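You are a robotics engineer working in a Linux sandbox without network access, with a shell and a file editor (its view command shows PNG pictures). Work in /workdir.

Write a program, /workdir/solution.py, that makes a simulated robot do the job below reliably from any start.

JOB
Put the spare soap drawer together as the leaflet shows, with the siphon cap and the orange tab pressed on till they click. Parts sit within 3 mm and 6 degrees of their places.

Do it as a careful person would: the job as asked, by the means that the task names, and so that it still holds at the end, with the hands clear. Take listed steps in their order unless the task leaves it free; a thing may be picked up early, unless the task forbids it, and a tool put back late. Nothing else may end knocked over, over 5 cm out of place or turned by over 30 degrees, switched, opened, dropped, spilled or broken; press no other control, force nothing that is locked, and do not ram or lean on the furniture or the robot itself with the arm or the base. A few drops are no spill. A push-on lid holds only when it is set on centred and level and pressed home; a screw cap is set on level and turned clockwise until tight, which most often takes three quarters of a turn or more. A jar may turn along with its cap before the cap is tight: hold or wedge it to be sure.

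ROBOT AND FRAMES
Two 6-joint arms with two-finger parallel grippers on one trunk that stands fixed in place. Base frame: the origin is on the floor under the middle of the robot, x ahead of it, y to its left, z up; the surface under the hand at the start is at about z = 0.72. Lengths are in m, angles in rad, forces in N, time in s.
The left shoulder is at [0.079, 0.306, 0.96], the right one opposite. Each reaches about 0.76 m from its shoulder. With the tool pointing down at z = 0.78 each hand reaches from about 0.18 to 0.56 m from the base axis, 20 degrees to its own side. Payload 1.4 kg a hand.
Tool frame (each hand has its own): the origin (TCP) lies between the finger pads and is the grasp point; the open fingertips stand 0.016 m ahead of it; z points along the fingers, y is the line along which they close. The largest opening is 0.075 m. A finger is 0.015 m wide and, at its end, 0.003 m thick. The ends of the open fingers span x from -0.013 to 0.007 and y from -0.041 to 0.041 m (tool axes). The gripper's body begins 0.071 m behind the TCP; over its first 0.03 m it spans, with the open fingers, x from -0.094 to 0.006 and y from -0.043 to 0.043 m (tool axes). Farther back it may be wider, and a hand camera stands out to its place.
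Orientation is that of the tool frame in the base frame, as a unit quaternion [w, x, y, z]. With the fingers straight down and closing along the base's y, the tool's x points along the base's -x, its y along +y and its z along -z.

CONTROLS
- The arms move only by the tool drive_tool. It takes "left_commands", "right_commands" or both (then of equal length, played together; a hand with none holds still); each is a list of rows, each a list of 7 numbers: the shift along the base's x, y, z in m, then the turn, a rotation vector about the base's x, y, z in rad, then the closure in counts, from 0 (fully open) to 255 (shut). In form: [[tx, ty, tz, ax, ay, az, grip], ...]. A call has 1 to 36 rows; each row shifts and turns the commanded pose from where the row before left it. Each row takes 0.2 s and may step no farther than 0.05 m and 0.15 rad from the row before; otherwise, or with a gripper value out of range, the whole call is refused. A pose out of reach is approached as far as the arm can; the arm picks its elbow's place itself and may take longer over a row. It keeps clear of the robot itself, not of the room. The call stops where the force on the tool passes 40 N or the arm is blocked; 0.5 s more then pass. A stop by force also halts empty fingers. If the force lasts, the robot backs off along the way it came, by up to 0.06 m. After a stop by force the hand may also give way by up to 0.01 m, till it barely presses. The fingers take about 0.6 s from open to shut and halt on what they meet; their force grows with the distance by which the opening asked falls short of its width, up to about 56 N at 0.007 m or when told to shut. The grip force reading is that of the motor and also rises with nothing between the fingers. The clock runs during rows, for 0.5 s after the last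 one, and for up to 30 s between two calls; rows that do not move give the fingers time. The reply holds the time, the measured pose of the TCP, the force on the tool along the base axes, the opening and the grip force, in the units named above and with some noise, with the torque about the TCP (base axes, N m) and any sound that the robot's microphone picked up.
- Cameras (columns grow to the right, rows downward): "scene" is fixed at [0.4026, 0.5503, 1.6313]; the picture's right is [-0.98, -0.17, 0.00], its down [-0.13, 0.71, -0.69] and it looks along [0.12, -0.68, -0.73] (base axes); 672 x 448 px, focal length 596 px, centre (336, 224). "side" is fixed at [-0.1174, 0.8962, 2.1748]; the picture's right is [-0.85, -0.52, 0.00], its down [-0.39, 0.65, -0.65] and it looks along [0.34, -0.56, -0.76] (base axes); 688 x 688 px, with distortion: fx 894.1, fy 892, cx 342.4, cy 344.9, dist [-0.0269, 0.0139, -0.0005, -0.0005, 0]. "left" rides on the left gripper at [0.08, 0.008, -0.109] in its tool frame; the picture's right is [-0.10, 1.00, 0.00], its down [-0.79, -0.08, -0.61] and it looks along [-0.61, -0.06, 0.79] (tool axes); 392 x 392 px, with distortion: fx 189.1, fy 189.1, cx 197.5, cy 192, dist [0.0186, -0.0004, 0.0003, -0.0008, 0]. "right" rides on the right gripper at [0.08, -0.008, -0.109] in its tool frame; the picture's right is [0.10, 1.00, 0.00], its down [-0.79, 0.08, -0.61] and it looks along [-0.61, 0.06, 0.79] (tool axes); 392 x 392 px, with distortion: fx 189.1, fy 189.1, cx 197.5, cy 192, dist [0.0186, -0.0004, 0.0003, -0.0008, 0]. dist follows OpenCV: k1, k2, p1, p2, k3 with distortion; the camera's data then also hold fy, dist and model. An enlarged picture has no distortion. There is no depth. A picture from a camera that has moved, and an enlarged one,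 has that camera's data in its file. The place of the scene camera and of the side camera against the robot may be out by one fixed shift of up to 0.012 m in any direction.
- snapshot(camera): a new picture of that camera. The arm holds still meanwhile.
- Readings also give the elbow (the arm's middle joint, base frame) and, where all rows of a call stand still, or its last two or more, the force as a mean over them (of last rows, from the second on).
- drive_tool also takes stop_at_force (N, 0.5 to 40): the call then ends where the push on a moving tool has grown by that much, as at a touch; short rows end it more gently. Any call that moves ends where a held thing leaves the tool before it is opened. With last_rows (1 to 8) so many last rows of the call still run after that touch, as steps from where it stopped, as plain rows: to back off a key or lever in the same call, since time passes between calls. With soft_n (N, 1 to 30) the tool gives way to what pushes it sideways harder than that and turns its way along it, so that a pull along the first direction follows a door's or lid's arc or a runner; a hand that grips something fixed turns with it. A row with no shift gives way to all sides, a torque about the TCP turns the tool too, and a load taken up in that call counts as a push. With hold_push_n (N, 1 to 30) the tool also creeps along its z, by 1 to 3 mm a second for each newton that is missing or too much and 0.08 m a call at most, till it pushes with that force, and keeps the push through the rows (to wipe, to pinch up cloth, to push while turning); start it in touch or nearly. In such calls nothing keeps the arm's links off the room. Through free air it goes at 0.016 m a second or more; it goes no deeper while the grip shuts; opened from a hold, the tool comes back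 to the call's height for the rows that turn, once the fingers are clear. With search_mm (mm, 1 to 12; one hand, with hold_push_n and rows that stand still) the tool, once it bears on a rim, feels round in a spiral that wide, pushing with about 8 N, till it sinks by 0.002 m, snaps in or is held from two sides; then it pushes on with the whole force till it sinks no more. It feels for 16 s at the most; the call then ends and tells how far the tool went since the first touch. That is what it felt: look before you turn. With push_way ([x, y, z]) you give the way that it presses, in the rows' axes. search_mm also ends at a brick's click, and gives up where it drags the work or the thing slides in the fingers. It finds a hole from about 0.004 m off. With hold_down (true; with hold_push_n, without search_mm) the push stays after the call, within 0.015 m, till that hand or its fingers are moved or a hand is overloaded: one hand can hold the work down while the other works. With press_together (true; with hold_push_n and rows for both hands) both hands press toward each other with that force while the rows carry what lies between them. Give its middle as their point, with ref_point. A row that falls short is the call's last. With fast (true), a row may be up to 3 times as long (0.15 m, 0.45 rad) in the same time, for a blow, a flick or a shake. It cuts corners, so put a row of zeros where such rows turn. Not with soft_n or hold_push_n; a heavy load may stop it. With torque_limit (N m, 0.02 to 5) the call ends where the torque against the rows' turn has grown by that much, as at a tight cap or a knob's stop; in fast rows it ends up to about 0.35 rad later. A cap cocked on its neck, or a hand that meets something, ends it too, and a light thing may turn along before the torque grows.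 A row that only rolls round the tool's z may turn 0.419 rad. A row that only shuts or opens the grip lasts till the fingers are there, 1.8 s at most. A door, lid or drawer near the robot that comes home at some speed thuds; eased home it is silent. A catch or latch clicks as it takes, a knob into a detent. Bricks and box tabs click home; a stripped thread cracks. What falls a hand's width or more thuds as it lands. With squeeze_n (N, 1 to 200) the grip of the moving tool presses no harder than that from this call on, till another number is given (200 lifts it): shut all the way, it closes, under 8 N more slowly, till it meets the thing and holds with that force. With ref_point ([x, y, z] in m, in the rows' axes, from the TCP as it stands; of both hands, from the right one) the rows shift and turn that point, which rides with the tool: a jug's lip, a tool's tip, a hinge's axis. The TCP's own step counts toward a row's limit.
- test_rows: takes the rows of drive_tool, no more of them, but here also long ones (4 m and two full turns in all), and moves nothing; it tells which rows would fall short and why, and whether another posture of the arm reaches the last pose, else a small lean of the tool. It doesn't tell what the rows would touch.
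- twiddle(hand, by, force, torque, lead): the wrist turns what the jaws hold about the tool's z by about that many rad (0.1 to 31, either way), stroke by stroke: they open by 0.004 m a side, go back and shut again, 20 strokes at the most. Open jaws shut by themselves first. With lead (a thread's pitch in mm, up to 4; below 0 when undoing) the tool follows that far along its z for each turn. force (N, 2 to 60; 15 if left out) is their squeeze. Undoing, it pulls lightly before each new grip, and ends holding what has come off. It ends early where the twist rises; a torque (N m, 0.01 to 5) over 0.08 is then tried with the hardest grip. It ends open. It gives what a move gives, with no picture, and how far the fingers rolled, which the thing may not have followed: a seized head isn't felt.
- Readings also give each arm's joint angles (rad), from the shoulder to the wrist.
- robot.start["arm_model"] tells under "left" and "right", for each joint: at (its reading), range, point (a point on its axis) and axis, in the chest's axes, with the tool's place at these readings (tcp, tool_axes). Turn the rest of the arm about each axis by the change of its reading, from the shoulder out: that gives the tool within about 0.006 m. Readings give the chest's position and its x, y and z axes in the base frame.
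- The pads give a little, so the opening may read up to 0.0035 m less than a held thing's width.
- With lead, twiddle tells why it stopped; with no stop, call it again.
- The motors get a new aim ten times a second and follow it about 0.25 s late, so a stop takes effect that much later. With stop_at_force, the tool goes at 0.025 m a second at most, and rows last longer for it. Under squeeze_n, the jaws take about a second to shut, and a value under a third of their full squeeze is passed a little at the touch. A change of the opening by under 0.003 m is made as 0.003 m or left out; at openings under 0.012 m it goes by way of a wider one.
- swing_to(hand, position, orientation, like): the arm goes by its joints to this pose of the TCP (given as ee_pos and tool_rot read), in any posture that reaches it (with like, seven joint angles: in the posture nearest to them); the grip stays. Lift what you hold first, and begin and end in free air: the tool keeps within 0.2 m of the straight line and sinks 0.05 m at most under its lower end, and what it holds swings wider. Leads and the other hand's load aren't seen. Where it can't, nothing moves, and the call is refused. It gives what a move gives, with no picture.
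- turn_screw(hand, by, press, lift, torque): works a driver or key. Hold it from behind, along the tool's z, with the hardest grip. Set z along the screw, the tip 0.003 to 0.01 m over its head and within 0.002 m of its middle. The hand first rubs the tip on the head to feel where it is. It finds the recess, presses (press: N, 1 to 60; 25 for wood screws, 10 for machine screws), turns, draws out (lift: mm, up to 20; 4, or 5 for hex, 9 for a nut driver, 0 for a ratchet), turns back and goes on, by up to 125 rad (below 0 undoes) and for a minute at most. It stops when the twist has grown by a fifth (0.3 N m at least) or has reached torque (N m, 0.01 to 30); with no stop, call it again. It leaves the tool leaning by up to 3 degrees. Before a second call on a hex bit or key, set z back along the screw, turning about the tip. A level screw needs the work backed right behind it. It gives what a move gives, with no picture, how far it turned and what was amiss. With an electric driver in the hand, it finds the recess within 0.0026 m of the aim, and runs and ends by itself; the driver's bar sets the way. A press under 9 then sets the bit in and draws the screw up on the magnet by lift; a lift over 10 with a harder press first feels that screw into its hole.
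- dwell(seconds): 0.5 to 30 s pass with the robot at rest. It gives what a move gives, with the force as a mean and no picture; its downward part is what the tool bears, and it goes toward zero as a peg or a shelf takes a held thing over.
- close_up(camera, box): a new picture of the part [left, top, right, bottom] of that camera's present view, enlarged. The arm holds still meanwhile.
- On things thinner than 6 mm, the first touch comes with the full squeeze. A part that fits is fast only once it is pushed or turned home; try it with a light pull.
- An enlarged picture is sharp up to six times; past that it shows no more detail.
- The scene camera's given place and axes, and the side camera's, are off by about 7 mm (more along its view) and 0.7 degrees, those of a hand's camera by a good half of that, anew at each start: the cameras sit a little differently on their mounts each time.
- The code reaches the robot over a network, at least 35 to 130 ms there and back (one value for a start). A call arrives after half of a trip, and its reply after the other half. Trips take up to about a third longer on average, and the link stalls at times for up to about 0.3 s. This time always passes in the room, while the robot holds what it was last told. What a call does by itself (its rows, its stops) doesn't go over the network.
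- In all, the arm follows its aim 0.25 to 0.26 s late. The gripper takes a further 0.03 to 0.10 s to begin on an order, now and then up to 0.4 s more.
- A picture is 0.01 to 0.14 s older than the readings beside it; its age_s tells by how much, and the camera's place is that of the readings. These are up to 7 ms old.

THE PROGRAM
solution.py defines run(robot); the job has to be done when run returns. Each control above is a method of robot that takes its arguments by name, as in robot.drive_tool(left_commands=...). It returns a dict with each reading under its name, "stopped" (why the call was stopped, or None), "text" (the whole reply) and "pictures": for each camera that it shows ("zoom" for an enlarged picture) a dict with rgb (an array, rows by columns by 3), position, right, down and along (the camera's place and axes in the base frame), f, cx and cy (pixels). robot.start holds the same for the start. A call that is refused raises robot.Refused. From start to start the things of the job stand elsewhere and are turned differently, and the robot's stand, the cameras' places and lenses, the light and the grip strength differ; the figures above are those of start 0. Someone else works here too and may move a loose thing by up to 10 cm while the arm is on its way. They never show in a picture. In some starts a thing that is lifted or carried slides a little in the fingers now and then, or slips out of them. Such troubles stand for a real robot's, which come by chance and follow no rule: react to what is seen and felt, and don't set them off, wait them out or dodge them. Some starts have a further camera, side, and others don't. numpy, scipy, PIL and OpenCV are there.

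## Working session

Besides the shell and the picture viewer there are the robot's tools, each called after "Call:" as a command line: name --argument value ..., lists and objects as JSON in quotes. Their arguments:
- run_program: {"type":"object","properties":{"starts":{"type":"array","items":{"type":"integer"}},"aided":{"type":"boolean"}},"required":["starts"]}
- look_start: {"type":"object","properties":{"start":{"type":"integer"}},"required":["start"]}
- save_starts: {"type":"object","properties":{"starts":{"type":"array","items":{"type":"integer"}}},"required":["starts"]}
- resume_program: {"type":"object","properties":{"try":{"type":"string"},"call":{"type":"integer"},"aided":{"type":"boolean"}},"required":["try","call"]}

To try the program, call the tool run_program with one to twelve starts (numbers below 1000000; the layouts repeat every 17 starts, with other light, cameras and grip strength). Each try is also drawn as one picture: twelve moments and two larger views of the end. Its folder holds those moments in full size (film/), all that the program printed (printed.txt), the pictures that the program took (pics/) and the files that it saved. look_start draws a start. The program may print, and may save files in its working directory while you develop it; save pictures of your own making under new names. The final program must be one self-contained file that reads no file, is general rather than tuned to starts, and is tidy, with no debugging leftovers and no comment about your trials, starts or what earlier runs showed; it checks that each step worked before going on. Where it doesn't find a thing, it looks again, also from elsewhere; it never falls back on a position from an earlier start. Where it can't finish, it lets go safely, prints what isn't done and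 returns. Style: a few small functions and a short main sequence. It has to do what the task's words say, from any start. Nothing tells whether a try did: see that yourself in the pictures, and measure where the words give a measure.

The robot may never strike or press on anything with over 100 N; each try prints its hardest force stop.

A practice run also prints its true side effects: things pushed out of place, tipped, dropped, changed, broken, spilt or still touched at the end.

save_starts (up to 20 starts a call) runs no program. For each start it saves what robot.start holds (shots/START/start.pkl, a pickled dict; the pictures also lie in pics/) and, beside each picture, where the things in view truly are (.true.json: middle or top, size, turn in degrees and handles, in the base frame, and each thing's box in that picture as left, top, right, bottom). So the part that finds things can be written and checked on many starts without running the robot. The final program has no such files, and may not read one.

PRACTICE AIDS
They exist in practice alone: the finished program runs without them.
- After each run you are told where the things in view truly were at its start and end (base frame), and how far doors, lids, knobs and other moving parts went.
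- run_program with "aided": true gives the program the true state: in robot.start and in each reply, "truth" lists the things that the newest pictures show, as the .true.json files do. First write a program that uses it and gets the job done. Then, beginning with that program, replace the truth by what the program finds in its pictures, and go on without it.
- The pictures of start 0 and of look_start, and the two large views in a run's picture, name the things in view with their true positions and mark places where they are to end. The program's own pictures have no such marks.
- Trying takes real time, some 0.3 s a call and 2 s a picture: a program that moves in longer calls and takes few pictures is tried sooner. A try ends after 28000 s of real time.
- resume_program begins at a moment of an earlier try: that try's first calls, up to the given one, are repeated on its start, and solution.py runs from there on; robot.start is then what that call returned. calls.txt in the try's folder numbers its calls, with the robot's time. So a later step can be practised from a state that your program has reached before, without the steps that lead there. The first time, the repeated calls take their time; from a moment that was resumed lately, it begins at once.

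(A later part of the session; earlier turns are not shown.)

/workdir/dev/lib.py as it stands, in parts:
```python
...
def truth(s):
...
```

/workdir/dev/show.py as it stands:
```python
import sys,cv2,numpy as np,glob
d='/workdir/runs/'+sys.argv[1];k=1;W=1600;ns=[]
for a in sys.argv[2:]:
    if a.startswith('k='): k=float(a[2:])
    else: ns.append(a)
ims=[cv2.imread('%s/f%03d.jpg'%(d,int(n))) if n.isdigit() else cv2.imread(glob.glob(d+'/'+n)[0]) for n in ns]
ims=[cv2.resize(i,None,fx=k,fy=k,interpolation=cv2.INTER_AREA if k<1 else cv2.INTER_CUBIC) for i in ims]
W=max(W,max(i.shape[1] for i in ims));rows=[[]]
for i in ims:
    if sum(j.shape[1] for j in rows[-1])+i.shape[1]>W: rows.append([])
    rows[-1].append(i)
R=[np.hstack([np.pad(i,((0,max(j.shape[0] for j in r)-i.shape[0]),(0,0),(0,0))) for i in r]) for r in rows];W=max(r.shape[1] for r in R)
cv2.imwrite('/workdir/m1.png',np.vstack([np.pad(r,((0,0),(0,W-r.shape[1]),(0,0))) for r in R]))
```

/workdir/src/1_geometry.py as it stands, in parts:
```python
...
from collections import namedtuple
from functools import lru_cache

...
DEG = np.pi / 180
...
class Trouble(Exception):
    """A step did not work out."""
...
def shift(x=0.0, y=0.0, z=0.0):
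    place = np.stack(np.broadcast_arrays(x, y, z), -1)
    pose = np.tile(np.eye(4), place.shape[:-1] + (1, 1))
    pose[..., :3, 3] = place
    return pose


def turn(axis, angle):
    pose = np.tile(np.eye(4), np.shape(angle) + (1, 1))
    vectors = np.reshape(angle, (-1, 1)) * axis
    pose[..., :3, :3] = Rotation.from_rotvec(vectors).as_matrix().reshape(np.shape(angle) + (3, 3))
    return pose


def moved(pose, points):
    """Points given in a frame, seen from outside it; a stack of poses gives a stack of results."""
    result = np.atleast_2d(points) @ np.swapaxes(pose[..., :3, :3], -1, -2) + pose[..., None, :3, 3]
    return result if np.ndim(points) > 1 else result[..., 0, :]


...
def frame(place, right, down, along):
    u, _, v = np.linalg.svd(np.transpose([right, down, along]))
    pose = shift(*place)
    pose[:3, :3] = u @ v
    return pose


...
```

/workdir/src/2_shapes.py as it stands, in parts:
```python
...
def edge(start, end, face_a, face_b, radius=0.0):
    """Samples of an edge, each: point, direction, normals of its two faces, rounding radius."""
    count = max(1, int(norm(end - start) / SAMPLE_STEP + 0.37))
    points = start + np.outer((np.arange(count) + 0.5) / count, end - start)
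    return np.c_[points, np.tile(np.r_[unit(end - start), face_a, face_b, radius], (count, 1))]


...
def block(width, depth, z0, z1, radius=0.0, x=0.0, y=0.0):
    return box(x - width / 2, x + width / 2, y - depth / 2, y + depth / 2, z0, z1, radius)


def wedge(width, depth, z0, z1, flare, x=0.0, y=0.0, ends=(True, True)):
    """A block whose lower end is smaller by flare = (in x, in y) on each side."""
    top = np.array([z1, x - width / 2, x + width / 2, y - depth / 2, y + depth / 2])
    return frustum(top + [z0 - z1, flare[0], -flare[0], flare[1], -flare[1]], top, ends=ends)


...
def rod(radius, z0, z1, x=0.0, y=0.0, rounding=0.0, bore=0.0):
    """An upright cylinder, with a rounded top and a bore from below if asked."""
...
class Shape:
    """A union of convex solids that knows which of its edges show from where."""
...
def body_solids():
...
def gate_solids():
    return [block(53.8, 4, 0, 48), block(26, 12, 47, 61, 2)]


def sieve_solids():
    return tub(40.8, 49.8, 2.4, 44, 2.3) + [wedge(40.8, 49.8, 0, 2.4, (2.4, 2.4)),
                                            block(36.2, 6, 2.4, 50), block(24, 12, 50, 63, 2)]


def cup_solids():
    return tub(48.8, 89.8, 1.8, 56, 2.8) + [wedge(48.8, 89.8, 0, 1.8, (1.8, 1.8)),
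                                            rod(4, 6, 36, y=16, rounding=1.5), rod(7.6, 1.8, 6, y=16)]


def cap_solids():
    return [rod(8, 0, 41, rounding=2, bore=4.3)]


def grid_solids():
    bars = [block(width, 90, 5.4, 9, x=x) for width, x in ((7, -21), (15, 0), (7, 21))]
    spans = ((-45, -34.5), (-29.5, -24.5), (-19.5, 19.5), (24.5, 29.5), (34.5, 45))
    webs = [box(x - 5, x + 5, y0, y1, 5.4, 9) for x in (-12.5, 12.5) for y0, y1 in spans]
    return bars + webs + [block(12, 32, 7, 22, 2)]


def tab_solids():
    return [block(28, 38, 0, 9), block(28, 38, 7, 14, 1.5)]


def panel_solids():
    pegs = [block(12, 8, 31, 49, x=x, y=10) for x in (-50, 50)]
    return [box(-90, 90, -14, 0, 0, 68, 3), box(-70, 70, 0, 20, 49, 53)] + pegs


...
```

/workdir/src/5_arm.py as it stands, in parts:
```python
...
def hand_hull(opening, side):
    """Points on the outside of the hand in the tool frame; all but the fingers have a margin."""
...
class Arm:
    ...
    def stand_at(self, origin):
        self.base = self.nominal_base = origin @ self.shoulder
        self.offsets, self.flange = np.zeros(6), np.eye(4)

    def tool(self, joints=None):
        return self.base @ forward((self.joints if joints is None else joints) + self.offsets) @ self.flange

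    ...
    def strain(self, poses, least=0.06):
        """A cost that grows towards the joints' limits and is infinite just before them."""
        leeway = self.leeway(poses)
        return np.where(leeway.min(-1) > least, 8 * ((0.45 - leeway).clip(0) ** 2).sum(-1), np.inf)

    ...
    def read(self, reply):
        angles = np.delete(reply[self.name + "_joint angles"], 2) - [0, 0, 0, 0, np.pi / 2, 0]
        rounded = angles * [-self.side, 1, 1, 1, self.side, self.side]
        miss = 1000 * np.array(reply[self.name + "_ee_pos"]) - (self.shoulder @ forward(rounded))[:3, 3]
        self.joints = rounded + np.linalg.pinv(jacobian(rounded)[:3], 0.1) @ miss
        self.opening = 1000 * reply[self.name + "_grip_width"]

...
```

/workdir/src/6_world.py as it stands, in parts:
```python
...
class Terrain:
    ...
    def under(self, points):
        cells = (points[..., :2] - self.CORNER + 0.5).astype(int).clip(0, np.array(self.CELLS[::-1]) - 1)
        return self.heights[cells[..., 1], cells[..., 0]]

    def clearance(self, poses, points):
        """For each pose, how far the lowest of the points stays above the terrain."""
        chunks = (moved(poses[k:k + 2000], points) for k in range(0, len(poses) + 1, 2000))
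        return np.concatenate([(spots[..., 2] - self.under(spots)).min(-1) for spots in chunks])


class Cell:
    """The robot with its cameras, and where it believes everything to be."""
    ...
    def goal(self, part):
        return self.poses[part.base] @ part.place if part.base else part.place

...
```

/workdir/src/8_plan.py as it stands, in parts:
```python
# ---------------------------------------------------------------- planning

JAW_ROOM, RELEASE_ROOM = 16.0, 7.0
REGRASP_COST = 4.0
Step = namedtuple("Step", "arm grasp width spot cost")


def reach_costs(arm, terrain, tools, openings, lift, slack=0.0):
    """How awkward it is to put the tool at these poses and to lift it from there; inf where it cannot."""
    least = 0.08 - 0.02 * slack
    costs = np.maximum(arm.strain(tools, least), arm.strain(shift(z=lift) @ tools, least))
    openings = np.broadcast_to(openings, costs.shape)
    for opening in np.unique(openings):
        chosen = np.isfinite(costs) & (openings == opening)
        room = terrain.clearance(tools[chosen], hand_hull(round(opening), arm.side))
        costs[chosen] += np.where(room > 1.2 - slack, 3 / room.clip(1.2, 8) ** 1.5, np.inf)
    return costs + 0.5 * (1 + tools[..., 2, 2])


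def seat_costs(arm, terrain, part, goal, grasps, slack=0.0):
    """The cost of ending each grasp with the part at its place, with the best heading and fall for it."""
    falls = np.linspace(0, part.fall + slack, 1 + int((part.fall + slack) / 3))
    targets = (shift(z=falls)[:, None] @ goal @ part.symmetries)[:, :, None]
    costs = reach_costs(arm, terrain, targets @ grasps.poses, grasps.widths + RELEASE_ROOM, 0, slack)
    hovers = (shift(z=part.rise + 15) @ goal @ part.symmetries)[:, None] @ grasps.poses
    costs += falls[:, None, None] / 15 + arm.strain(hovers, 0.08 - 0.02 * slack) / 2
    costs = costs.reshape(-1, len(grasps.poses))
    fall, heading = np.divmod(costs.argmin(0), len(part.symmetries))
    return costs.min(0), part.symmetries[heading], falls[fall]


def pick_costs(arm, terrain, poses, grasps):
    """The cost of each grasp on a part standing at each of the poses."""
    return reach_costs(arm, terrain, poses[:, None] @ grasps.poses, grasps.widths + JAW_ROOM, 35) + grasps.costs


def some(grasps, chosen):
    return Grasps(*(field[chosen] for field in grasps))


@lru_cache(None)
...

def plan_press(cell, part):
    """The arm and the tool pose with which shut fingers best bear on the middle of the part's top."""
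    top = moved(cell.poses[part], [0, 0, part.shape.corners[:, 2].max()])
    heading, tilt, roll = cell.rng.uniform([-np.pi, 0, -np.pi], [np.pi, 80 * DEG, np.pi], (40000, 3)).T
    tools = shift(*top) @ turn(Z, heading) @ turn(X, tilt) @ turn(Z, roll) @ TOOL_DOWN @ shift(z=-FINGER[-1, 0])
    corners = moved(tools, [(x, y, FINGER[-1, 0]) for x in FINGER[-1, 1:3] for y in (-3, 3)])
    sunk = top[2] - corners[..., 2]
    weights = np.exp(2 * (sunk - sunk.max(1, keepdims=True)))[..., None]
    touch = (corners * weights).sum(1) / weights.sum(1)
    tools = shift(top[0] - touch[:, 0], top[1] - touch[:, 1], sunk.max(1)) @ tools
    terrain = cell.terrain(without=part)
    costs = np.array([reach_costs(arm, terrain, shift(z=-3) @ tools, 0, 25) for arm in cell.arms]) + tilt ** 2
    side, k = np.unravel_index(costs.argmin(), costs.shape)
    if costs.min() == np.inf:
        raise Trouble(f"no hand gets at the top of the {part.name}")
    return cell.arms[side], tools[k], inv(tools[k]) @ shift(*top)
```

```bash
cd /workdir && sed -n 1,48p runs/018_start3/log.txt | cut -c1-110 | grep -v learn; echo; grep -v -E "#[0-9]+ |learn" runs/018_start15/log.txt | cut -c1-150 | head -75
```

```text
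[3] #1 find_body search body 0.88 1389 [-15.8 248.   -8.5   0.4  -0.3  35.1]
[4] #2 find_body refine body 0.90 1389 [-0.   0.  -0.   0.1  0.  -0. ]
[5] #3 find_body search body 0.87 1381 [-2.9 -3.5 13.2 -0.5  0.1 31.6]
[6] #4 find_body refine body 0.89 1381 [-0.4 -0.1  0.8 -0.   0.2  0. ]
[8] #5 calibrate_mount search fingers 0.75 249 [-13.   -2.3  10.2   0.4   0.2  -0.1]
[9] #6 take_bearings search body 0.88 1106 [ 11.5  19.  -26.1   0.7   0.1  -8.7]
[12] #7 take_bearings search body 0.88 1275 [ 12.8  -1.8 -31.2   3.   -0.1  -7. ]
[14] #8 take_bearings search body 0.88 1287 [ -3.3  16.3 -26.3  -0.3   4.5  -6.8]
[17] #9 take_bearings search body 0.86 1398 [ 10.1  17.6 -22.7   3.6   3.9  -5.3]
[19] #10 take_bearings search body 0.88 1285 [ 24.2   6.1 -19.3   6.1   0.4  -5.7]
[22] #11 calibrate_mount search fingers 0.73 248 [-17.4  -2.6   5.1   0.1   0.3   0.1]
[23] #12 take_bearings search body 0.87 1107 [  2.6  17.2 -32.3  -1.9   2.4  -9.7]
[26] #13 take_bearings search body 0.90 1287 [-17.2  -4.1 -29.3  -6.3  -0.7  -6.6]
[29] #14 take_bearings search body 0.88 1398 [-11.2  15.2 -27.3  -2.6   4.2  -6.2]
[32] #15 take_bearings search body 0.86 1316 [ -0.2  18.6 -24.7   0.8   4.6  -6.5]
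[35] #16 take_bearings search body 0.90 1285 [-17.4   2.9 -24.   -4.6   1.4  -6.4]
[37] >> find grid
[41] #17 examine search grid 0.59 383 [-0.9 -1.7 -0.3 -0.9  0.2  1.9]
[42] #18 examine search grid 0.29 348 [-11.1   2.6  -0.1  -0.3   1.2   3.5]
[43] #19 examine search grid 0.26 376 [6.3 6.7 0.1 0.5 0.9 8.7]
[44] #20 examine search grid 0.28 341 [-20.1   1.8  -0.1   2.2   0.7  -1.4]
[48] #21 examine search grid 0.24 417 [-11.1  -4.6   0.6  -0.5   1.1   8.2]
[50] #22 examine search grid 0.21 804 [-9.4 12.7  0.3 -0.4 -0.6  5.6]
[52] #23 examine search grid 0.26 781 [-13.8  -4.7  -0.8   0.    0.5   9.8]
[55] #24 examine search grid 0.28 897 [-5.3 -2.  -1.1 -0.3 -1.2  6.4]
[60] #25 examine search grid 0.23 803 [11.4 -6.5  0.6 -0.6  0.   6.7]
[62] #26 examine search grid 0.20 604 [-16.2  -4.7   0.2   0.5  -0.3  -0.4]
[64] #27 examine search grid 0.29 686 [ 8.   1.8 -0.2 -0.2 -0.2  0.5]
[67] #28 examine search grid 0.39 1163 [-4.4  3.8  0.5  1.8  0.   4.5]
[73] #29 examine search grid 0.28 889 [11.1 -3.4 -0.3  0.3 -0.3 10.5]
[76] #30 examine search grid 0.29 837 [-9.1 -4.8 -0.7 -0.3  0.1 -1.3]
[79] #31 examine search grid 0.25 746 [ 8.8 -2.6 -0.1 -0.1 -0.4  6.8]
[82] #32 examine search grid 0.26 747 [11.8 -9.  -0.5  0.3  0.6  5.9]
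[88] #33 examine search grid 0.32 1112 [15.3 -2.4  2.6 -0.2 -1.5 14.5]
[91] #34 examine search grid 0.42 1033 [ 5.4  2.3 -2.9  0.6 -0.1  4. ]
[94] #35 examine search grid 0.25 1116 [ 1.2 11.   0.4  1.1 -0.5  5.4]
[97] #36 examine search grid 0.23 935 [-6.6 -9.5 -0.7  0.6  0.3  3.7]
[103] #37 examine search grid 0.33 765 [-11.6   2.4   0.7   0.6   0.8  -0.2]

[39] >> find grid
[44] << find grid [243.52   4.06  13.35] err [0.68 1.49 2.35] 180.1
[44] >> find gate
[48] << find gate [-220.09 -169.98   30.55] err [ 0.83 -1.22  0.55] 0.6
[48] >> find cap
[51] << find cap [ 229.54 -157.95    7.66] err [ 0.82  2.1  -0.34] 92.0
[51] >> find cup
[55] << find cup [157.89 -98.16  27.64] err [ 0.02  0.83 -0.36] 0.5
[55] >> find tab
[59] << find tab [140.36 -38.99   7.3 ] err [0.61 0.94 0.3 ] 0.1
[59] >> find panel
[64] << find panel [-200.89    6.33   34.44] err [-0.92 -0.39  0.44] 0.0
[64] >> find sieve
[68] << find sieve [-383.23  -95.99   31.64] err [-0.23 -1.56  0.64] 0.4
[68] >> plan_step gate
[68] << plan_step left tilt 15 w 12 cost 1.0 None q [-0.2   0.15  2.5   0.23  0.1   0.38]
[68] >> pick gate
[70]   grip calls 1 28.0 ->28.1
[74]   glide calls 1 by [ 0.5 -0.3 -4.1] miss [-1.1 -1.5 -1.5 -0.3  0.3  0.2]
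[76]   glide calls 1 by [  0.6   1.9 -22.1] miss [ 0.1  0.4 -0.9  0.1  0.1 -0. ]
[77]   glide calls 1 by [-0.1 -0.4 -6.1] miss [ 0.9 -0.2  0.1 -0.3 -0.  -0.1]
[77]   sink_to calls 0 by -0.1 short 0.1
[79]   grip calls 1 0 ->11.3
[80]   glide calls 1 by [ 0.  0. 25.] miss [ 0.4 -0.8  0.3 -0.3  0.2 -0.2]
[81] LOAD gate dheld [-1.7  0.6  0.7 -0.9 -1.4  0.1] vs entry [-171.3 -190.4  -25.6    1.3    0.3   89.7] open 11.3
[81] >> seat left
[82]   glide calls 1 by [ 0.  0. 55.] miss [-0.7 -0.3  0.5 -0.4 -0.   0.1]
[87] LOAD gate dheld [ 1.1 -0.  -4.   0.3  0.6 -0.1] vs entry [-1.9 -0.8 35.5 -0.2  0.5 -0.2] open 11.3
[88]   glide calls 1 by [  1.4   0.6 -23.5] miss [-0.4 -0.4 -3.6 -0.2  0.1 -0.2]
[90]   line_up calls 2 miss 0.24 h 8.5 q [-0.37  0.97  0.92  1.09 -0.22 -1.01]
[94] LOAD gate dheld [-0.1  0.1  0.4  0.   0.3  0. ] vs entry [ 1.8  2.7  8.4  0.8 -0.2 -0.1] open 11.3
[95]   sink_to calls 1 by -17.4 short 1.1
[99] LOAD gate dheld [ 0.6 -0.3  2.4 -0.1  0.1  0.1] vs entry [ -0.1  -0.2 -10.7  -0.5   0.8  -0.4] open 11.3
[100]   glide calls 1 by [ -0.7  -0.4 -36.3] miss [ 0.4  0.5  2.7 -0.  -0.1  0.1]
[101]   glide calls 1 by [-0.4 -0.5 -2.7] miss [ 0.6  0.3  1.3  0.1 -0.1  0. ]
[101] >> let_go left
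[102]   grip calls 1 30 ->30.4
[103]   glide calls 1 by [ 0.  0. 35.] miss [-1.4 -1.5 -7.5 -0.8  0.5  0.1]
[103] >> check_seat left gate
[107] << check_seat gate MISFIT [ 1.8 -0.6  0.6 -0.9 -1.8 -0.1]
[109] >> press gate
[111]   grip calls 1 0 ->0.0
[112]   glide calls 1 by [-0.9  0.8 -3.8] miss [ 0.9  0.1  0.   0.1 -0.2  0.2]
[113]   sink_to calls 0 by 4.6 short -4.6
[115]   line_up calls 2 miss 0.69 h 6.1 q [-0.45  0.95  1.09  1.01 -0.03 -1.59]
[118]   sink_to calls 3 by -10.1 short 4.6
[120]   bear calls 2 4 moved [ 0.4 -0.5  0.6 -0.2  0.  -0.5]
[121]   glide calls 1 by [-1.2 -0.6 33.8] miss [ 0.  -0.9 -2.5 -0.4  0.3 -0.1]
[121] >> check_seat left gate
[125] << check_seat gate MISFIT [ 1.5 -1.   0.8 -0.8 -1.9  0.1]
[127] >> press gate
[129]   grip calls 1 0 ->0.0
[130]   glide calls 1 by [ 0.1 -1.1 -5.4] miss [ 0.5  0.1  2.2  0.1 -0.4  0. ]
[132]   line_up calls 1 miss 0.54 h 3.4 q [-0.45  0.95  1.1   1.01 -0.01 -1.6 ]
[135]   sink_to calls 3 by -7.4 short 4.3
[137]   bear calls 2 4 moved [ 0.1  0.5  1.1 -0.1 -0.2 -0.4]
[138]   glide calls 1 by [ 0.3 -1.6 33.7] miss [-0.8 -0.1 -3.5 -0.5  0.1 -0.2]
[138] >> check_seat left gate
[142] << check_seat gate MISFIT [ 1.2 -0.7  0.7 -0.8 -1.4 -0. ]
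[144] >> plan_step sieve
[144] << plan_step left tilt 45 w 12 cost 1.8 None q [ 0.42  0.19  2.78 -0.64 -0.02 -0.04]
[144] >> pick sieve
[147]   grip calls 1 28.0 ->28.1
[151]   glide calls 1 by [-1.3  0.5 -2.2] miss [-0.2 -0.3 -1.5 -0.6 -0.3  0.3]
[153]   glide calls 1 by [ -0.8   0.4 -21.7] miss [-0.4 -1.2 -1.2 -0.1  0.   0.2]
[154]   glide calls 1 by [ 0.4  1.2 -5.8] miss [-0.3 -1.6 -2.  -0.6 -0.1  0.1]
[157]   sink_to calls 3 by 2.0 short 3.4
[159]   glide calls 1 by [ 2.1 -2.9  3.8] miss [-1.5  4.9  5.6  1.4  0.5  0. ]
[160]   glide calls 1 by [  1.5  -4.9 -12.6] miss [ 0.7 -2.4 -3.  -0.6 -0.3  0.3]
[163]   sink_to calls 3 by 3.0 short 3.2
[165]   glide calls 1 by [ 0.2 -1.1  3.8] miss [ 0.1  2.1  3.3  0.8  0.1 -0. ]
[166]   glide calls 1 by [ -0.1  -2.1 -10.3] miss [ 0.4 -2.8 -3.7 -0.9 -0.2  0.1]
[167]   sink_to calls 1 by 3.7 short 0.8
[169]   grip calls 1 0 ->11.3
[170]   glide calls 1 by [ 0.  0. 25.] miss [ 0.6 -0.5 -0.8 -0.1  0.   0. ]
```

```bash
cd /workdir && grep -E "#[0-9]+ .*gate" runs/018_start15/log.txt | cut -c1-110 | head -16; grep -v -E "#[0-9]+ |learn" runs/018_start15/log.txt | cut -c1-250 | sed -n 76,100p; n=$(grep -E "#[0-9]+ measure_load.*gate" runs/018_start15/log.txt | sed 's/.*#\([0-9]*\).*/\1/' | tr '\n' ' '); cp runs/018_start3/f017.jpg runs/018_start15/x.jpg; python3 dev/show.py 018_start15 $(echo $n | cut -d' ' -f1-3) x.jpg k=0.85
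```

```text
[48] #18 examine search gate 0.73 222 [ 0.5 -0.9  0.   0.  -0.1  7. ]
[73] #34 sight search gate 0.88 86 [ 0.1 -0.6 -0.9 -0.3 -0.2  3. ]
[75] #35 sight search gate 0.94 84 [-0.7 -1.2 -1.5 -1.3  0.1  3.1]
[78] #36 sight search gate 0.93 82 [ 0.3  0.   1.   0.8 -0.1  4. ]
[81] #37 measure_load refine gate 0.92 111 [-0.6  1.8 -0.3  1.4  0.8  0.1]
[87] #41 measure_load refine gate 0.74 369 [-1.9  0.   3.7 -0.3  0.6  0. ]
[94] #45 measure_load refine gate 0.71 366 [ 0.2  0.1 -0.4 -0.   0.3 -0. ]
[99] #49 measure_load refine gate 0.75 300 [-0.  -0.3 -2.5  0.1  0.1 -0.1]
[107] #53 check_seat fit gate 0.79 186 [ 1.2 -1.  -0.7 -1.  -1.8 -0.2]
[107] #54 check_seat fit gate 0.79 186 [ 1.8 -0.6  0.6 -0.9 -1.8 -0.1]
[125] #63 check_seat fit gate 0.73 242 [-0.3 -0.5  0.2  0.1 -0.1  0.3]
[125] #64 check_seat fit gate 0.72 240 [ 1.1 -1.1  0.8 -0.8 -1.4  0.1]
[142] #73 check_seat fit gate 0.68 241 [-0.2  0.3 -0.1  0.   0.4 -0.2]
[142] #74 check_seat fit gate 0.69 241 [ 1.2 -0.7  0.7 -0.8 -1.4 -0. ]
[171] LOAD sieve dheld [-0.   0.6  0.2  0.   0.1  0.2] vs entry [-441.  -163.7  -25.1   -1.1    0.   -78.5] open 11.3
[171] >> seat left
[172]   glide calls 1 by [ 0.  0. 55.] miss [ 0.2 -1.2 -1.4 -0.1 -0.   0.1]
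[173] TEXT ['heard: thud', 'stopped in row 12 (left hand): the held thing left the tool; the commanded pose is now the measured one']
Trying again: the part slipped out of the fingers.
[175] >> find sieve
Trying again: the sieve is not to be found.
[309] >> find sieve
Trying again: the sieve is not to be found.
[435] >> find sieve
Trying again: the sieve is not to be found.
[563] >> find sieve
Trying again: the sieve is not to be found.
[692] >> find sieve
Trying again: the sieve is not to be found.
[824] >> find sieve
Trying again: the sieve is not to be found.
[947] >> find sieve
Trying again: the sieve is not to be found.
[1079] >> find sieve
Trying again: the sieve is not to be found.
[1214] >> find sieve
Trying again: the sieve is not to be found.
[1349] >> find sieve
Trying again: the sieve is not to be found.
```

View /workdir/m1.png

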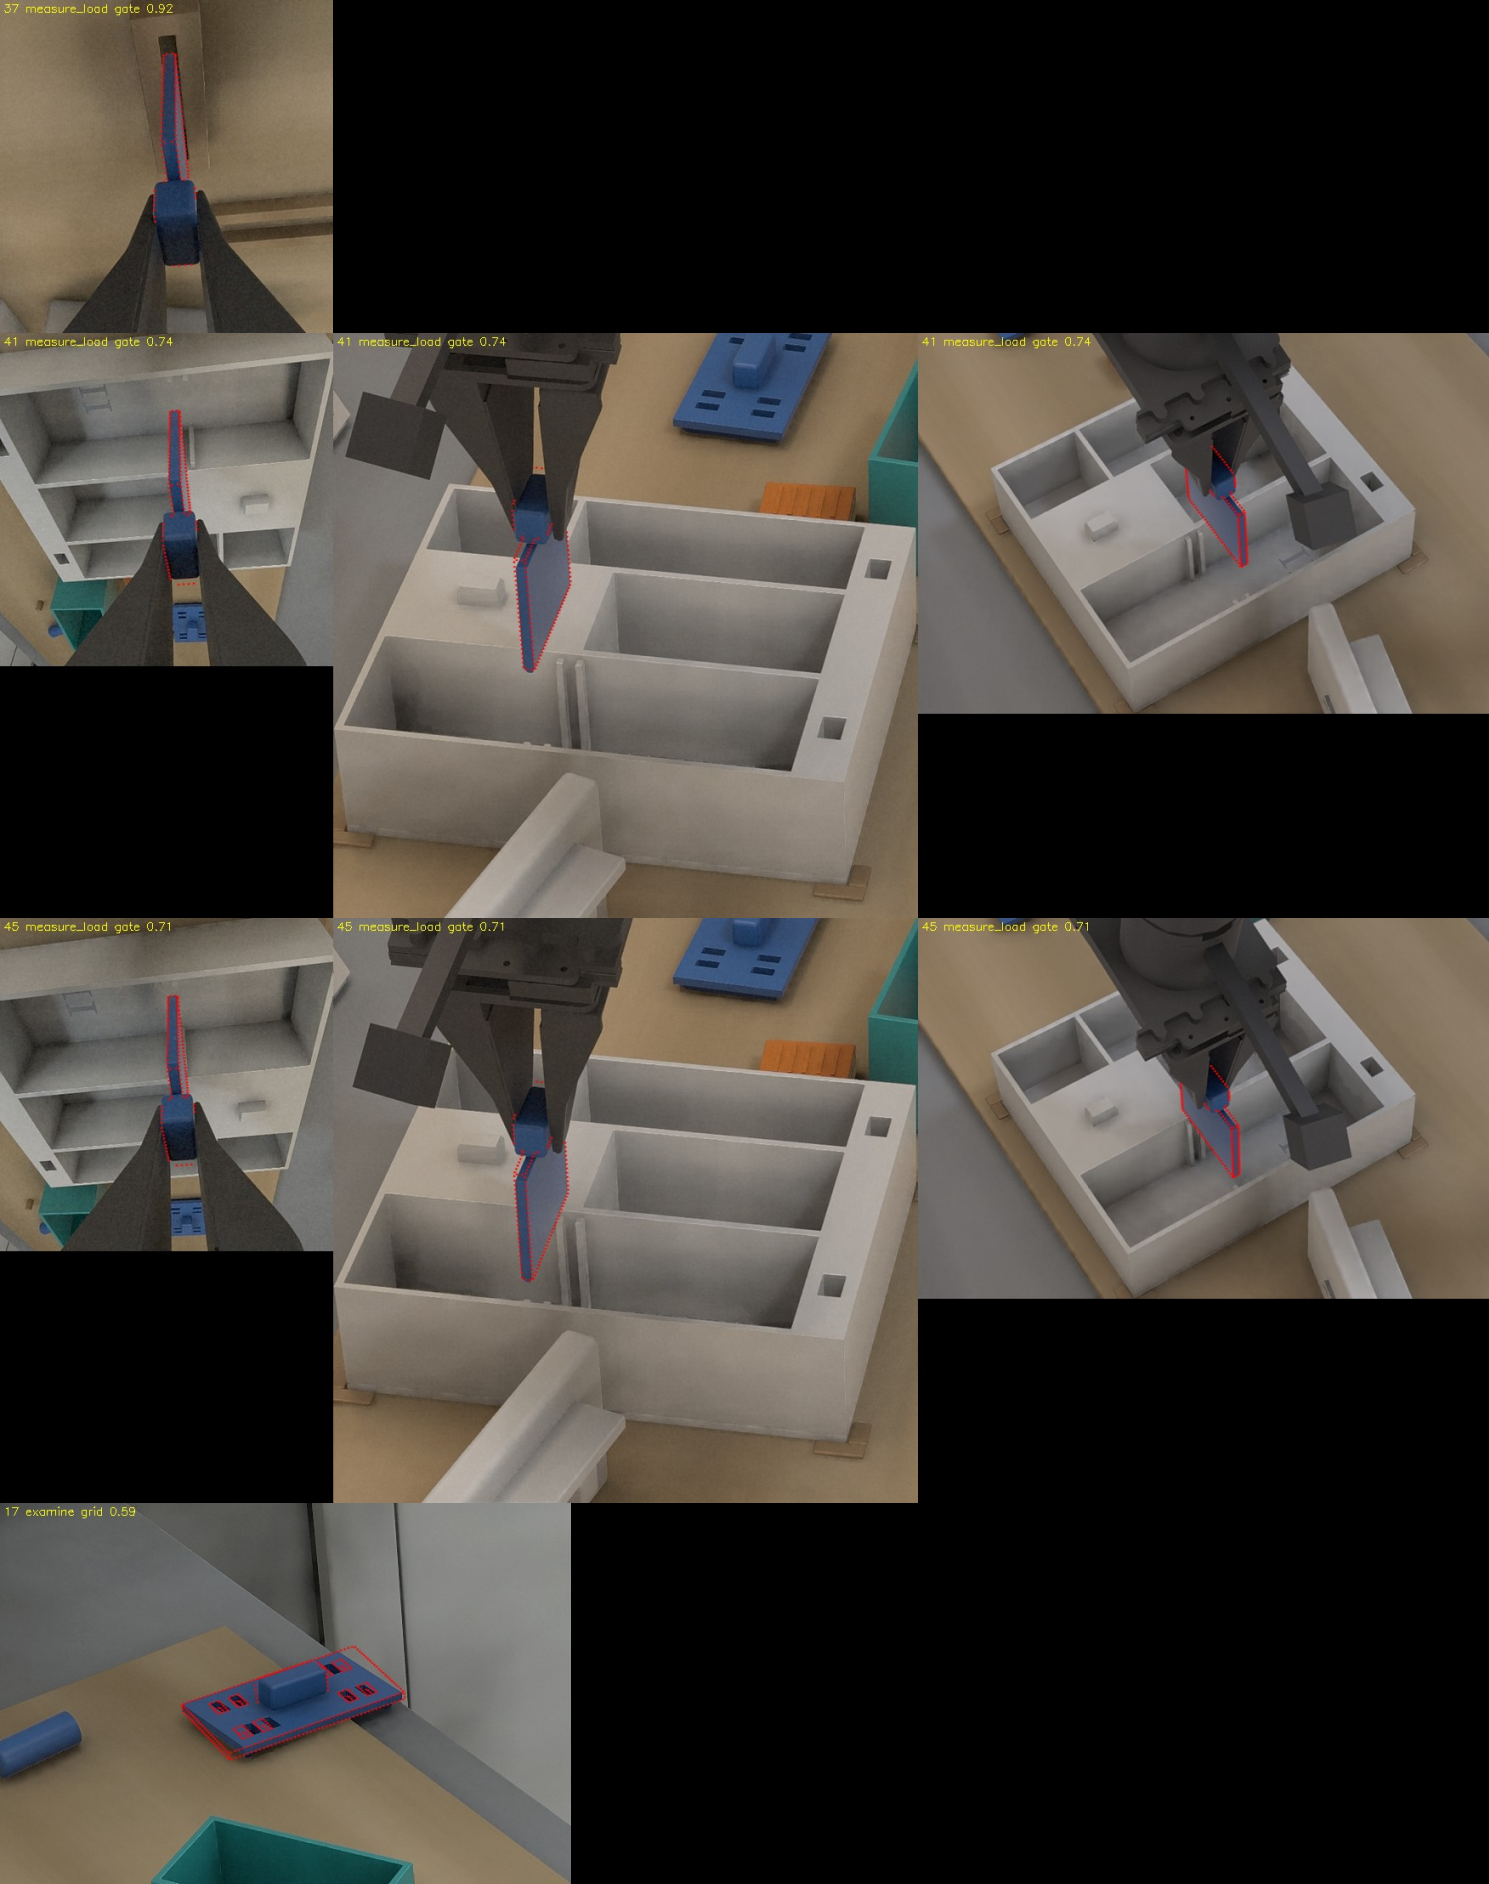

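```bash
cd /workdir && python3 - <<'E'
import cv2,numpy as np
a=cv2.imread('runs/018_start15/f041.jpg');b=cv2.imread('runs/018_start15/f037.jpg');c=cv2.imread('runs/018_start15/f045.jpg')
L=[a[350:420,590:710],b[40:110,140:260],a[220:290,1390:1510],c[390:460,580:700]]
L=[cv2.resize(i,None,fx=4,fy=4,interpolation=cv2.INTER_CUBIC) for i in L]
cv2.imwrite('m1.png',np.vstack([np.hstack(L[:2]),np.hstack(L[2:])]))
E
awk '{k=$4; d=$2-p; p=$2; n[k]++; t[k]+=d} NR==171{for(k in n) print k,n[k],t[k]}' runs/018_start15/calls.txt; ls -l --time-style=full-iso runs/018_start15/f00{1,5}.jpg runs/018_start15/f0{17,34,41,45,75}.jpg | awk '{print $7,$9}'; ls runs/018_start15/pics | wc -l; python3 -c "import numpy; numpy.show_config()" | grep -i -A3 '"blas"' | head; env | grep -i thread
```

```text
drive_tool 79 349.6
snapshot 36 33
close_up 56 62.4
17:07:26.396097758 runs/018_start15/f001.jpg
17:07:43.243270606 runs/018_start15/f005.jpg
17:10:00.545609318 runs/018_start15/f017.jpg
17:12:24.360114167 runs/018_start15/f034.jpg
17:12:52.762011054 runs/018_start15/f041.jpg
17:13:09.006107667 runs/018_start15/f045.jpg
17:14:54.610820039 runs/018_start15/f075.jpg
0
    "blas": {
      "name": "scipy-openblas",
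      "found": true,
      "version": "0.3.30",ls: cannot access 'runs/018_start15/pics': No such file or directory
numpy/__config__.py:155: UserWarning: Install `pyyaml` for better output
  warnings.warn("Install `pyyaml` for better output", stacklevel=1)
```

View /workdir/m1.png

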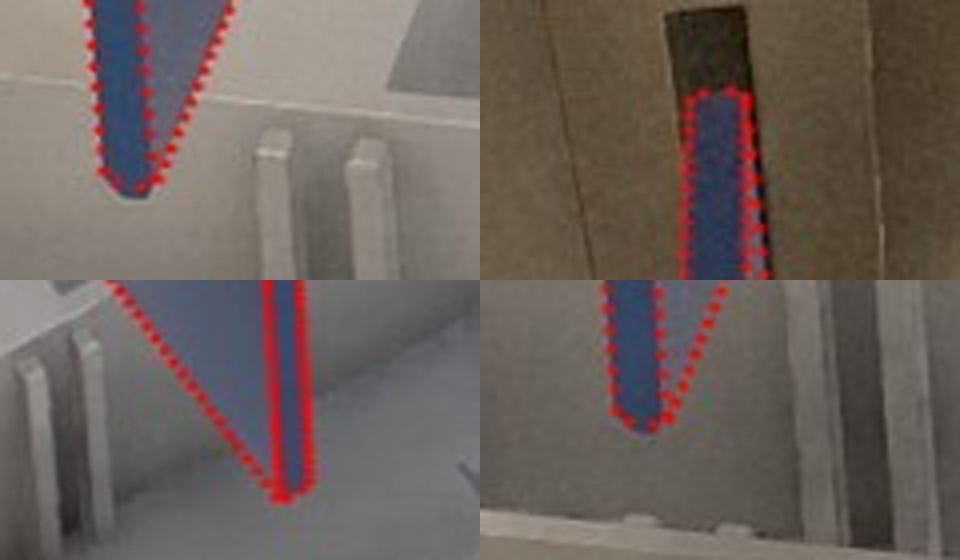

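```bash
cd /workdir && git init -q 2>/dev/null; printf 'runs\nshots\npics\nstart0\n*.png\n__pycache__\n' > .gitignore; git add -A >/dev/null 2>&1; git commit -qm "before general planner" 2>/dev/null; cp -r src /workdir/dev/src_018
python3 - <<'E'
s=open('src/2_shapes.py').read()
s=s.replace("return [block(53.8, 4, 0, 48), block(26, 12, 47, 61, 2)]","return [wedge(53.8, 4, 0, 3, (2, 1.2), ends=(True, False)), block(53.8, 4, 3, 48), block(26, 12, 47, 61, 2)]")
s=s.replace("return bars + webs + [block(12, 32, 7, 22, 2)]","return bars + webs + [block(12, 32, 7, 22, 2), wedge(42, 83, 0, 5.4, (1, 1))]")
open('src/2_shapes.py','w').write(s)
E
cat > src/4_parts.py <<'E'
# ---------------------------------------------------------------- the parts

TOOL_DOWN = frame((0, 0, 0), -Y, -X, -Z)
PAD_SPOT = 9.0
PAD = np.array([(x, 0, z) for x in (-4.5, -1.5, 1.5, 4.5) for z in np.arange(-7.5, 14, 3)])
Grasps = namedtuple("Grasps", "poses widths costs")


def grasps_on(axis, *bounds):
    """Tool poses that close along an axis on the box x0, x1, y0, y1, z0, z1; small pad areas cost more."""
    low, high = np.reshape(bounds, (3, 2)).T
    spots = [[(a + b) / 2] if closing else np.linspace(a, b, min(7, int((b - a) / 2) + 1))
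             for a, b, closing in zip(low, high, axis)]
    x, y, z, tilt, flip = (g.ravel() for g in np.meshgrid(*spots, np.arange(0, 360, 3) * DEG, (0, np.pi)))
    level = frame((0, 0, 0), np.roll(axis, 2), axis, np.roll(axis, 1))
    poses = shift(x, y, z) @ level @ turn(Y, tilt) @ turn(Z, flip) @ shift(z=-PAD_SPOT)
    pad = moved(poses, PAD)
    area = ((pad > low) & (pad < high)).all(2).sum(1)
    return Grasps(poses[area >= 4], np.full((area >= 4).sum(), (high - low) @ axis), 12 / area[area >= 4])


def some(grasps, chosen):
    return Grasps(*(field[chosen] for field in grasps))


def lying(shape, axis, degrees):
    """The shape tipped about a level axis, lying at the origin."""
    tipped = turn(axis, degrees * DEG)
    return shift(*-moved(tipped, shape.middle)[:2], -moved(tipped, shape.corners)[:, 2].min()) @ tipped


@dataclass(eq=False)
class Part:
    name: str
    shape: Shape
    colour: str
    place: np.ndarray               # its pose on the base, which is the drawer body unless given
    rise: float                     # it starts to enter this far above its place
    fall: float                     # and may slide this much of the way by itself
    grips: list                     # arguments for grasps_on
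    rests: list                     # arguments for lying, the usual way first
    rescue_grips: tuple = ()        # further grips for when it has tipped over
    turns: int = 2                  # how many headings are alike
    weight: float = 0.5
    apron: float = 0.0              # how far it hangs down beside the body before it enters
    base: "Part" = None
    clicks: bool = False

    def __post_init__(self):
        self.symmetries = turn(Z, np.arange(self.turns) * 2 * np.pi / self.turns)
        self.rests = np.array([lying(self.shape, *rest) for rest in self.rests])
        self.levers = np.r_[1, 1, 1, 20, 20, 0.4 * np.ptp(self.shape.corners[:, :2], axis=0).max()]

    def tipped(self, pose):
        return pose[2, :3] @ self.rests[0][2, :3] < 0.9


BODY = Shape(body_solids())
FIXTURES = Shape([block(24, 70, 0, 19, x=-220, y=-170), block(120, 8, 0, 9, x=-290, y=-68),
                  block(120, 8, 0, 9, x=-290, y=-92), rod(3, 0, 12, 180, -170)])
GATE = Part("gate", Shape(gate_solids()), "blue", shift(-49.5, 20, 3), rise=47, fall=27,
            grips=[(X, -13, 13, -5, 5, 48, 60), (Y, -12, 12, -6, 6, 48, 60)], rests=[(X, 0), (X, 84)])
SIEVE = Part("sieve", Shape(sieve_solids()), "plain", shift(56, 66.5, 3), rise=47, fall=39,
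             grips=[(X, -12, 12, -5, 5, 51, 62), (Y, -11, 11, -6, 6, 51, 62)],
             rests=[(X, 0), (X, 90), (Y, 90), (X, 135)],
             rescue_grips=[(X, -20.4, 20.4, -22, 22, 5, 42), (Y, -18, 18, -24.9, 24.9, 5, 42)])
CUP = Part("cup", Shape(cup_solids()), "teal", shift(6.5, -29.5, 3), rise=47, fall=27, turns=1,
           grips=[(X, -24.4, 24.4, -42, 42, 42, 56)],
           rests=[(X, 0), (Y, 90), (Y, -90), (X, 90), (X, -90), (X, 180)],
           rescue_grips=[(X, -24.4, 24.4, -42, 42, 4, 54), (Z, -24, 24, -45, 45, 0, 56)])
CAP = Part("cap", Shape(cap_solids()), "blue", shift(0, 16, 6), rise=30, fall=18, turns=24,
           grips=[(X, -8, 8, -3, 3, 3, 38), (Z, -5, 5, -4, 5, 0, 41)], rests=[(X, 90), (X, 0), (X, 180)],
           base=CUP, clicks=True)
GRID = Part("grid", Shape(grid_solids()), "blue", shift(0, 0, 50.6), rise=5.4, fall=0,
            grips=[(X, -6, 6, -15, 15, 9, 21), (Y, -5, 5, -16, 16, 9, 21)], rests=[(X, 0), (Y, 180), (Y, 146)],
            base=CUP)
TAB = Part("tab", Shape(tab_solids()), "orange", shift(6.5, 62, 50), rise=8, fall=3,
           grips=[(X, -14, 14, -18, 18, 1, 13), (Y, -13, 13, -19, 19, 1, 13)],
           rests=[(X, 0), (X, 180), (X, 90), (Y, 90)], clicks=True)
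PANEL = Part("panel", Shape(panel_solids()), "plain", shift(0, -95, 1), rise=19, fall=6, turns=1,
             grips=[(Y, -60, 60, -14, 0, 53, 66)], rests=[(X, 0), (X, 90), (X, -67)],
             rescue_grips=[(Z, -45, 45, 2, 20, 49, 53)], weight=1.5, apron=31)
PARTS = [GATE, SIEVE, CUP, CAP, GRID, TAB, PANEL]
E
sed -i 's/^from functools import lru_cache/from dataclasses import dataclass\nfrom functools import lru_cache/' src/1_geometry.py
python3 - <<'E'
s=open('src/8_plan.py').read()
press=s[s.index('def plan_press'):]
s='''# ---------------------------------------------------------------- planning

JAW_ROOM, RELEASE_ROOM = 16.0, 7.0
REGRASP_COST = 3.0
Step = namedtuple("Step", "arm grasp width skew spot cost")


@lru_cache(None)
def clear_grasps(part, rescue):
    """The grasps in which the hand keeps off the part itself; those far from its middle cost more."""
    found = []
    for grip in [*part.grips, *part.rescue_grips * rescue]:
        grasps = grasps_on(*grip)
        for points in np.array_split(hand_hull(round(grasps.widths[0] + JAW_ROOM - 4), 0), 8):
            spots, clear = moved(grasps.poses, points), True
            for solid in part.shape.solids:
                clear &= ~((spots > solid.corners.min(0) - 1.5) & (spots < solid.corners.max(0) + 1.5)).all(2).any(1)
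            grasps = some(grasps, clear)
        middle = moved(inv(grasps.poses), part.shape.middle) - PAD_SPOT * Z
        depth = moved(inv(grasps.poses), part.shape.corners)[..., 2].min(1)
        costs = grasps.costs + part.weight * norm(middle, axis=1) / 40
        found.append(some(grasps._replace(costs=costs), (depth > -50) | (part is PANEL)))
    return Grasps(*map(np.concatenate, zip(*found)))


def reach_costs(arm, terrain, tools, openings, lift, slack=0.0):
    """How awkward it is to put the tool at these poses and to lift it from there; inf where it cannot."""
    costs = arm.strain(tools, 0.06 - 0.015 * slack) + 0.8 * (1 + tools[..., 2, 2])
    costs[tools[..., 2, 2] > 0.1] = np.inf
    openings = np.broadcast_to(np.minimum(openings, 75), costs.shape)
    for opening in np.unique(openings):
        chosen = np.isfinite(costs) & (openings == opening)
        room = terrain.clearance(tools[chosen], hand_hull(round(opening), arm.side))
        liftable = arm.room(shift(z=lift) @ tools[chosen]) > 0.02
        costs[chosen] += np.where((room > 1.2 - slack) & liftable, 3 / room.clip(1.2, 8) ** 1.5, np.inf)
    return costs


def seat_costs(arm, terrain, part, goal, grasps, slack=0.0):
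    """The cost of ending each grasp with the part at its place, with the best heading and fall for it."""
    falls = np.linspace(0, part.fall + slack, 1 + int((part.fall + slack) / 3))
    tools = (goal @ part.symmetries)[:, None] @ grasps.poses
    costs, fall = arm.strain(shift(z=part.rise + 10) @ tools, 0.06 - 0.015 * slack) / 2, np.zeros(tools.shape[:2])
    able = np.isfinite(costs)
    openings = np.broadcast_to(grasps.widths + RELEASE_ROOM, able.shape)[able]
    ends = reach_costs(arm, terrain, shift(z=falls)[:, None] @ tools[able], openings, 0, slack) + falls[:, None] / 15
    costs[able] += ends.min(0)
    fall[able] = falls[ends.argmin(0)]
    best = costs.argmin(0)
    return costs.min(0), part.symmetries[best], fall[best, np.arange(len(best))]


def swivelled(tools, angle):
    """Tool poses turned about the upright through the finger pads."""
    pads = shift(*np.moveaxis(moved(tools, PAD_SPOT * Z), -1, 0))
    return pads @ turn(Z, angle) @ inv(pads) @ tools


def varied(grasps, costs):
    """The cheapest grasp of each kind of approach."""
    order = np.argsort(costs)[:np.isfinite(costs).sum()]
    kinds = np.round(grasps.poses[order, :3, 1:3] * 7).reshape(-1, 6)
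    return order[np.unique(kinds, axis=0, return_index=True)[1]]


def free_spots(cell, part, rests, count):
    """Poses in which the part can be set down with room around it, many of them at the board's front edge."""
    bare, crowded, found = cell.terrain(part, 1), cell.terrain(part, 16), []
    for rest in rests:
        x, y, yaw = cell.rng.uniform([-400, -330, -np.pi], [400, 90, np.pi], (8 * count, 3)).T
        outline = moved(turn(Z, yaw) @ rest, part.shape.points[::5])
        spots = shift(x, np.maximum(y, -226 + 30 * (part is CAP) - outline[..., 1].min(1))) @ turn(Z, yaw) @ rest
        points = moved(spots, part.shape.points[::5])
        found.append(spots[(bare.under(points).min(1) == 0) & (crowded.under(points).max(1) == 0)][:count])
    return np.concatenate(found)


def plan_step(cell, part):
    """The next pick and place. A part that is out of reach squarely is taken askew and swivels in the jaws."""
    pose, terrain = cell.poses[part], cell.terrain(without=part)
    grasps = clear_grasps(part, bool(part.tipped(pose)))
    seats = np.array([seat_costs(arm, terrain, part, cell.goal(part), grasps)[0] for arm in cell.arms])
    for skew in DEG * np.array([0, 12, -12, 24, -24]):
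        tools = swivelled(pose @ grasps.poses, skew)
        picks = grasps.costs + [reach_costs(arm, terrain, tools, grasps.widths + JAW_ROOM, 35) for arm in cell.arms]
        costs, spots = picks + seats, np.full(seats.shape, None)
        if costs.min() > REGRASP_COST + 3 and picks.min() < np.inf:
            add_detours(cell, part, grasps, picks, seats, costs, spots)
        side, k = np.unravel_index(costs.argmin(), costs.shape)
        if costs.min() < np.inf:
            return Step(cell.arms[side], grasps.poses[k], grasps.widths[k], skew, spots[side, k], costs.min())
    raise Trouble(f"no hand gets the {part.name} to its place")


def add_detours(cell, part, grasps, picks, seats, costs, first_spots):
    """Enters in `costs` and `first_spots` where it pays to set the part down, once or more, and take it anew."""
    tipped, terrain = part.tipped(cell.poses[part]), cell.terrain(without=part)
    rests = part.rests[1:] if part is GATE else part.rests[:None if tipped else 1]
    spots = free_spots(cell, part, rests, 200 if tipped else 600)
    chosen = [varied(grasps, row) for row in [*picks, *(seats + grasps.costs)]]
    chosen += [varied(grasps, grasps.costs + cell.rng.uniform(0, 2, len(grasps.costs))) for _ in range(2 * tipped)]
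    chosen = np.unique(np.concatenate(chosen))
    tools, openings = spots[:, None] @ grasps.poses[chosen], grasps.widths[chosen] + JAW_ROOM
    holds = np.array([reach_costs(arm, terrain, tools, openings, 35, slack=-0.5) for arm in cell.arms])
    onward = seats[:, chosen]
    for _ in range(4):
        from_spot = (holds + grasps.costs[chosen] + onward[:, None]).min((0, 2))
        via = holds + from_spot[:, None] + REGRASP_COST
        onward = np.minimum(onward, via.min(1))
    for side, k in zip(*np.nonzero(onward < seats[:, chosen])):
        costs[side, chosen[k]] = picks[side, chosen[k]] + onward[side, k]
        first_spots[side, chosen[k]] = spots[via[side, :, k].argmin()]


'''+press
open('src/8_plan.py','w').write(s)
s=open('src/5_arm.py').read()
s=s.replace('''        """A cost that grows towards the joints' limits and is infinite just before them."""
        leeway = self.leeway(poses)
        return np.where(leeway.min(-1) > least, 8 * ((0.45 - leeway).clip(0) ** 2).sum(-1), np.inf)''','''        """A cost that grows towards the joints' limits; infinite just before them and near the parked arm."""
        leeway = self.leeway(poses)
        hand = moved(inv(self.base) @ poses, [(0, 0, 0), (80, 0, -110), (-44, 0, -166)])
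        apart = norm(hand[..., :2] - [140, -600 * self.side], axis=-1).min(-1) > 215
        return np.where((leeway.min(-1) > least) & apart, 8 * ((0.45 - leeway).clip(0) ** 2).sum(-1), np.inf)''')
open('src/5_arm.py','w').write(s)
E
cat > /tmp/a.py <<'E'
exec(open('/workdir/dev/lib.py').read())
def mk(s):
    class R: start=globals()['start'](s)
    B,P,_=truth(s);cell=Cell(R);cell.origin=inv(B)
    for a in cell.arms: a.stand_at(inv(B))
    for p in PARTS:
        if p.name in P:
            T=P[p.name]
            if p is CAP: T=max([T@turn(Z,k*np.pi/2) for k in range(4)],key=lambda T:T[2,1])
            cell.poses[p]=T
    return cell
def chain(cell,p):
    d='';t=time.time()
    try:
        for k in range(5):
            st=plan_step(cell,p);tool=cell.poses[p]@st.grasp
            d+='%s%d%s'%(st.arm.name[0],np.arccos(-tool[2,2].clip(-1,1))/DEG,'S' if st.skew else '')
            if st.spot is None: break
            cell.poses[p]=st.spot;d+='>'
        c,h,f=seat_costs(st.arm,cell.terrain(p),p,cell.goal(p),Grasps(st.grasp[None],np.array([st.width]),0))
        d+=' c%.1f f%d'%(st.cost,f[0])
    except Trouble as e: d+=' FAIL'
    return p.name+':'+d+' %.0fs'%(time.time()-t)
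E
cp /tmp/a.py dev/plantest.py; cat > /tmp/b.py <<'E'
exec(open('/workdir/dev/plantest.py').read())
for s in map(int,sys.argv[1:]):
    cell=mk(s);o=[]
    for p in PARTS:
        if p in cell.poses: o.append(chain(cell,p))
        cell.poses[p]=cell.goal(p)
    print(s,*o,sep=' | ')
print([len(clear_grasps(p,False).costs) for p in PARTS])
E
export OMP_NUM_THREADS=1; python3 /tmp/b.py 1 3 0 16 & python3 /tmp/b.py 5 2 7 8 > /tmp/o.txt; wait; cat /tmp/o.txt
```

```text
1 | gate:l57 c2.5 f0 1s | sieve: FAIL 1s | cup:r54 c2.6 f12 1s | cap:r27 c4.3 f18 8s | grid:r57 c2.0 f0 1s | tab: FAIL 2s | panel:l51 c3.0 f0 0s
3 | gate:l27 c1.3 f0 1s | sieve:l0>r32 c2.4 f0 2s | cup:r17 c2.4 f12 0s | cap:r21 c5.8 f18 6s | grid:r14 c1.5 f0 0s | tab:r35 c2.5 f0 0s | panel:l5 c2.3 f0 0s
0 | gate:r36 c2.1 f0 0s | sieve:r41 c2.7 f6 0s | cup:r18 c2.1 f12 0s | cap: FAIL 5s | grid:r18 c1.5 f0 0s | tab:r36 c2.5 f0 0s | panel:l45>r6 c2.3 f0 0s
16 | gate:l21 c1.6 f0 1s | sieve:l44 c2.7 f3 1s | cup:r30 c2.2 f9 0s | cap:r23S c5.0 f18 8s | grid:r27 c1.6 f0 0s | tab:r54 c5.9 f0 0s | panel:l5 c3.8 f0 0s
[12933, 6616, 7938, 13718, 2536, 23480, 1358]
5 | gate:l65 c2.8 f0 1s | sieve:r62 c5.5 f27 1s | cup:l65 c2.9 f9 1s | cap: FAIL 9s | grid:r41 c1.9 f0 1s | tab: FAIL 1s | panel:l48 c3.0 f0 0s
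2 | gate:r50 c2.4 f0 0s | sieve:l63 c5.7 f27 0s | cup:r23 c2.2 f12 0s | cap: FAIL 10s | grid:r23 c1.6 f0 0s | tab:r42 c2.8 f0 0s | panel:r63 c3.1 f0 0s
7 | gate:l36 c2.1 f0 0s | sieve:l59 c4.4 f18 0s | cup:r44 c2.5 f9 0s | cap:l42 c5.5 f15 8s | grid:l30 c1.7 f0 0s | tab:r17>l50 c2.7 f3 1s | panel:l8 c4.0 f0 0s
8 | gate:r50 c2.4 f0 0s | sieve:l36>r50 c2.7 f0 1s | cup:r0>r30 c2.2 f9 1s | cap: FAIL 10s | grid:r27 c1.6 f0 0s | tab:r48 c2.7 f3 0s | panel:l32>r15 c2.6 f0 0s
[12933, 6616, 7938, 13718, 2536, 23480, 1358]
```

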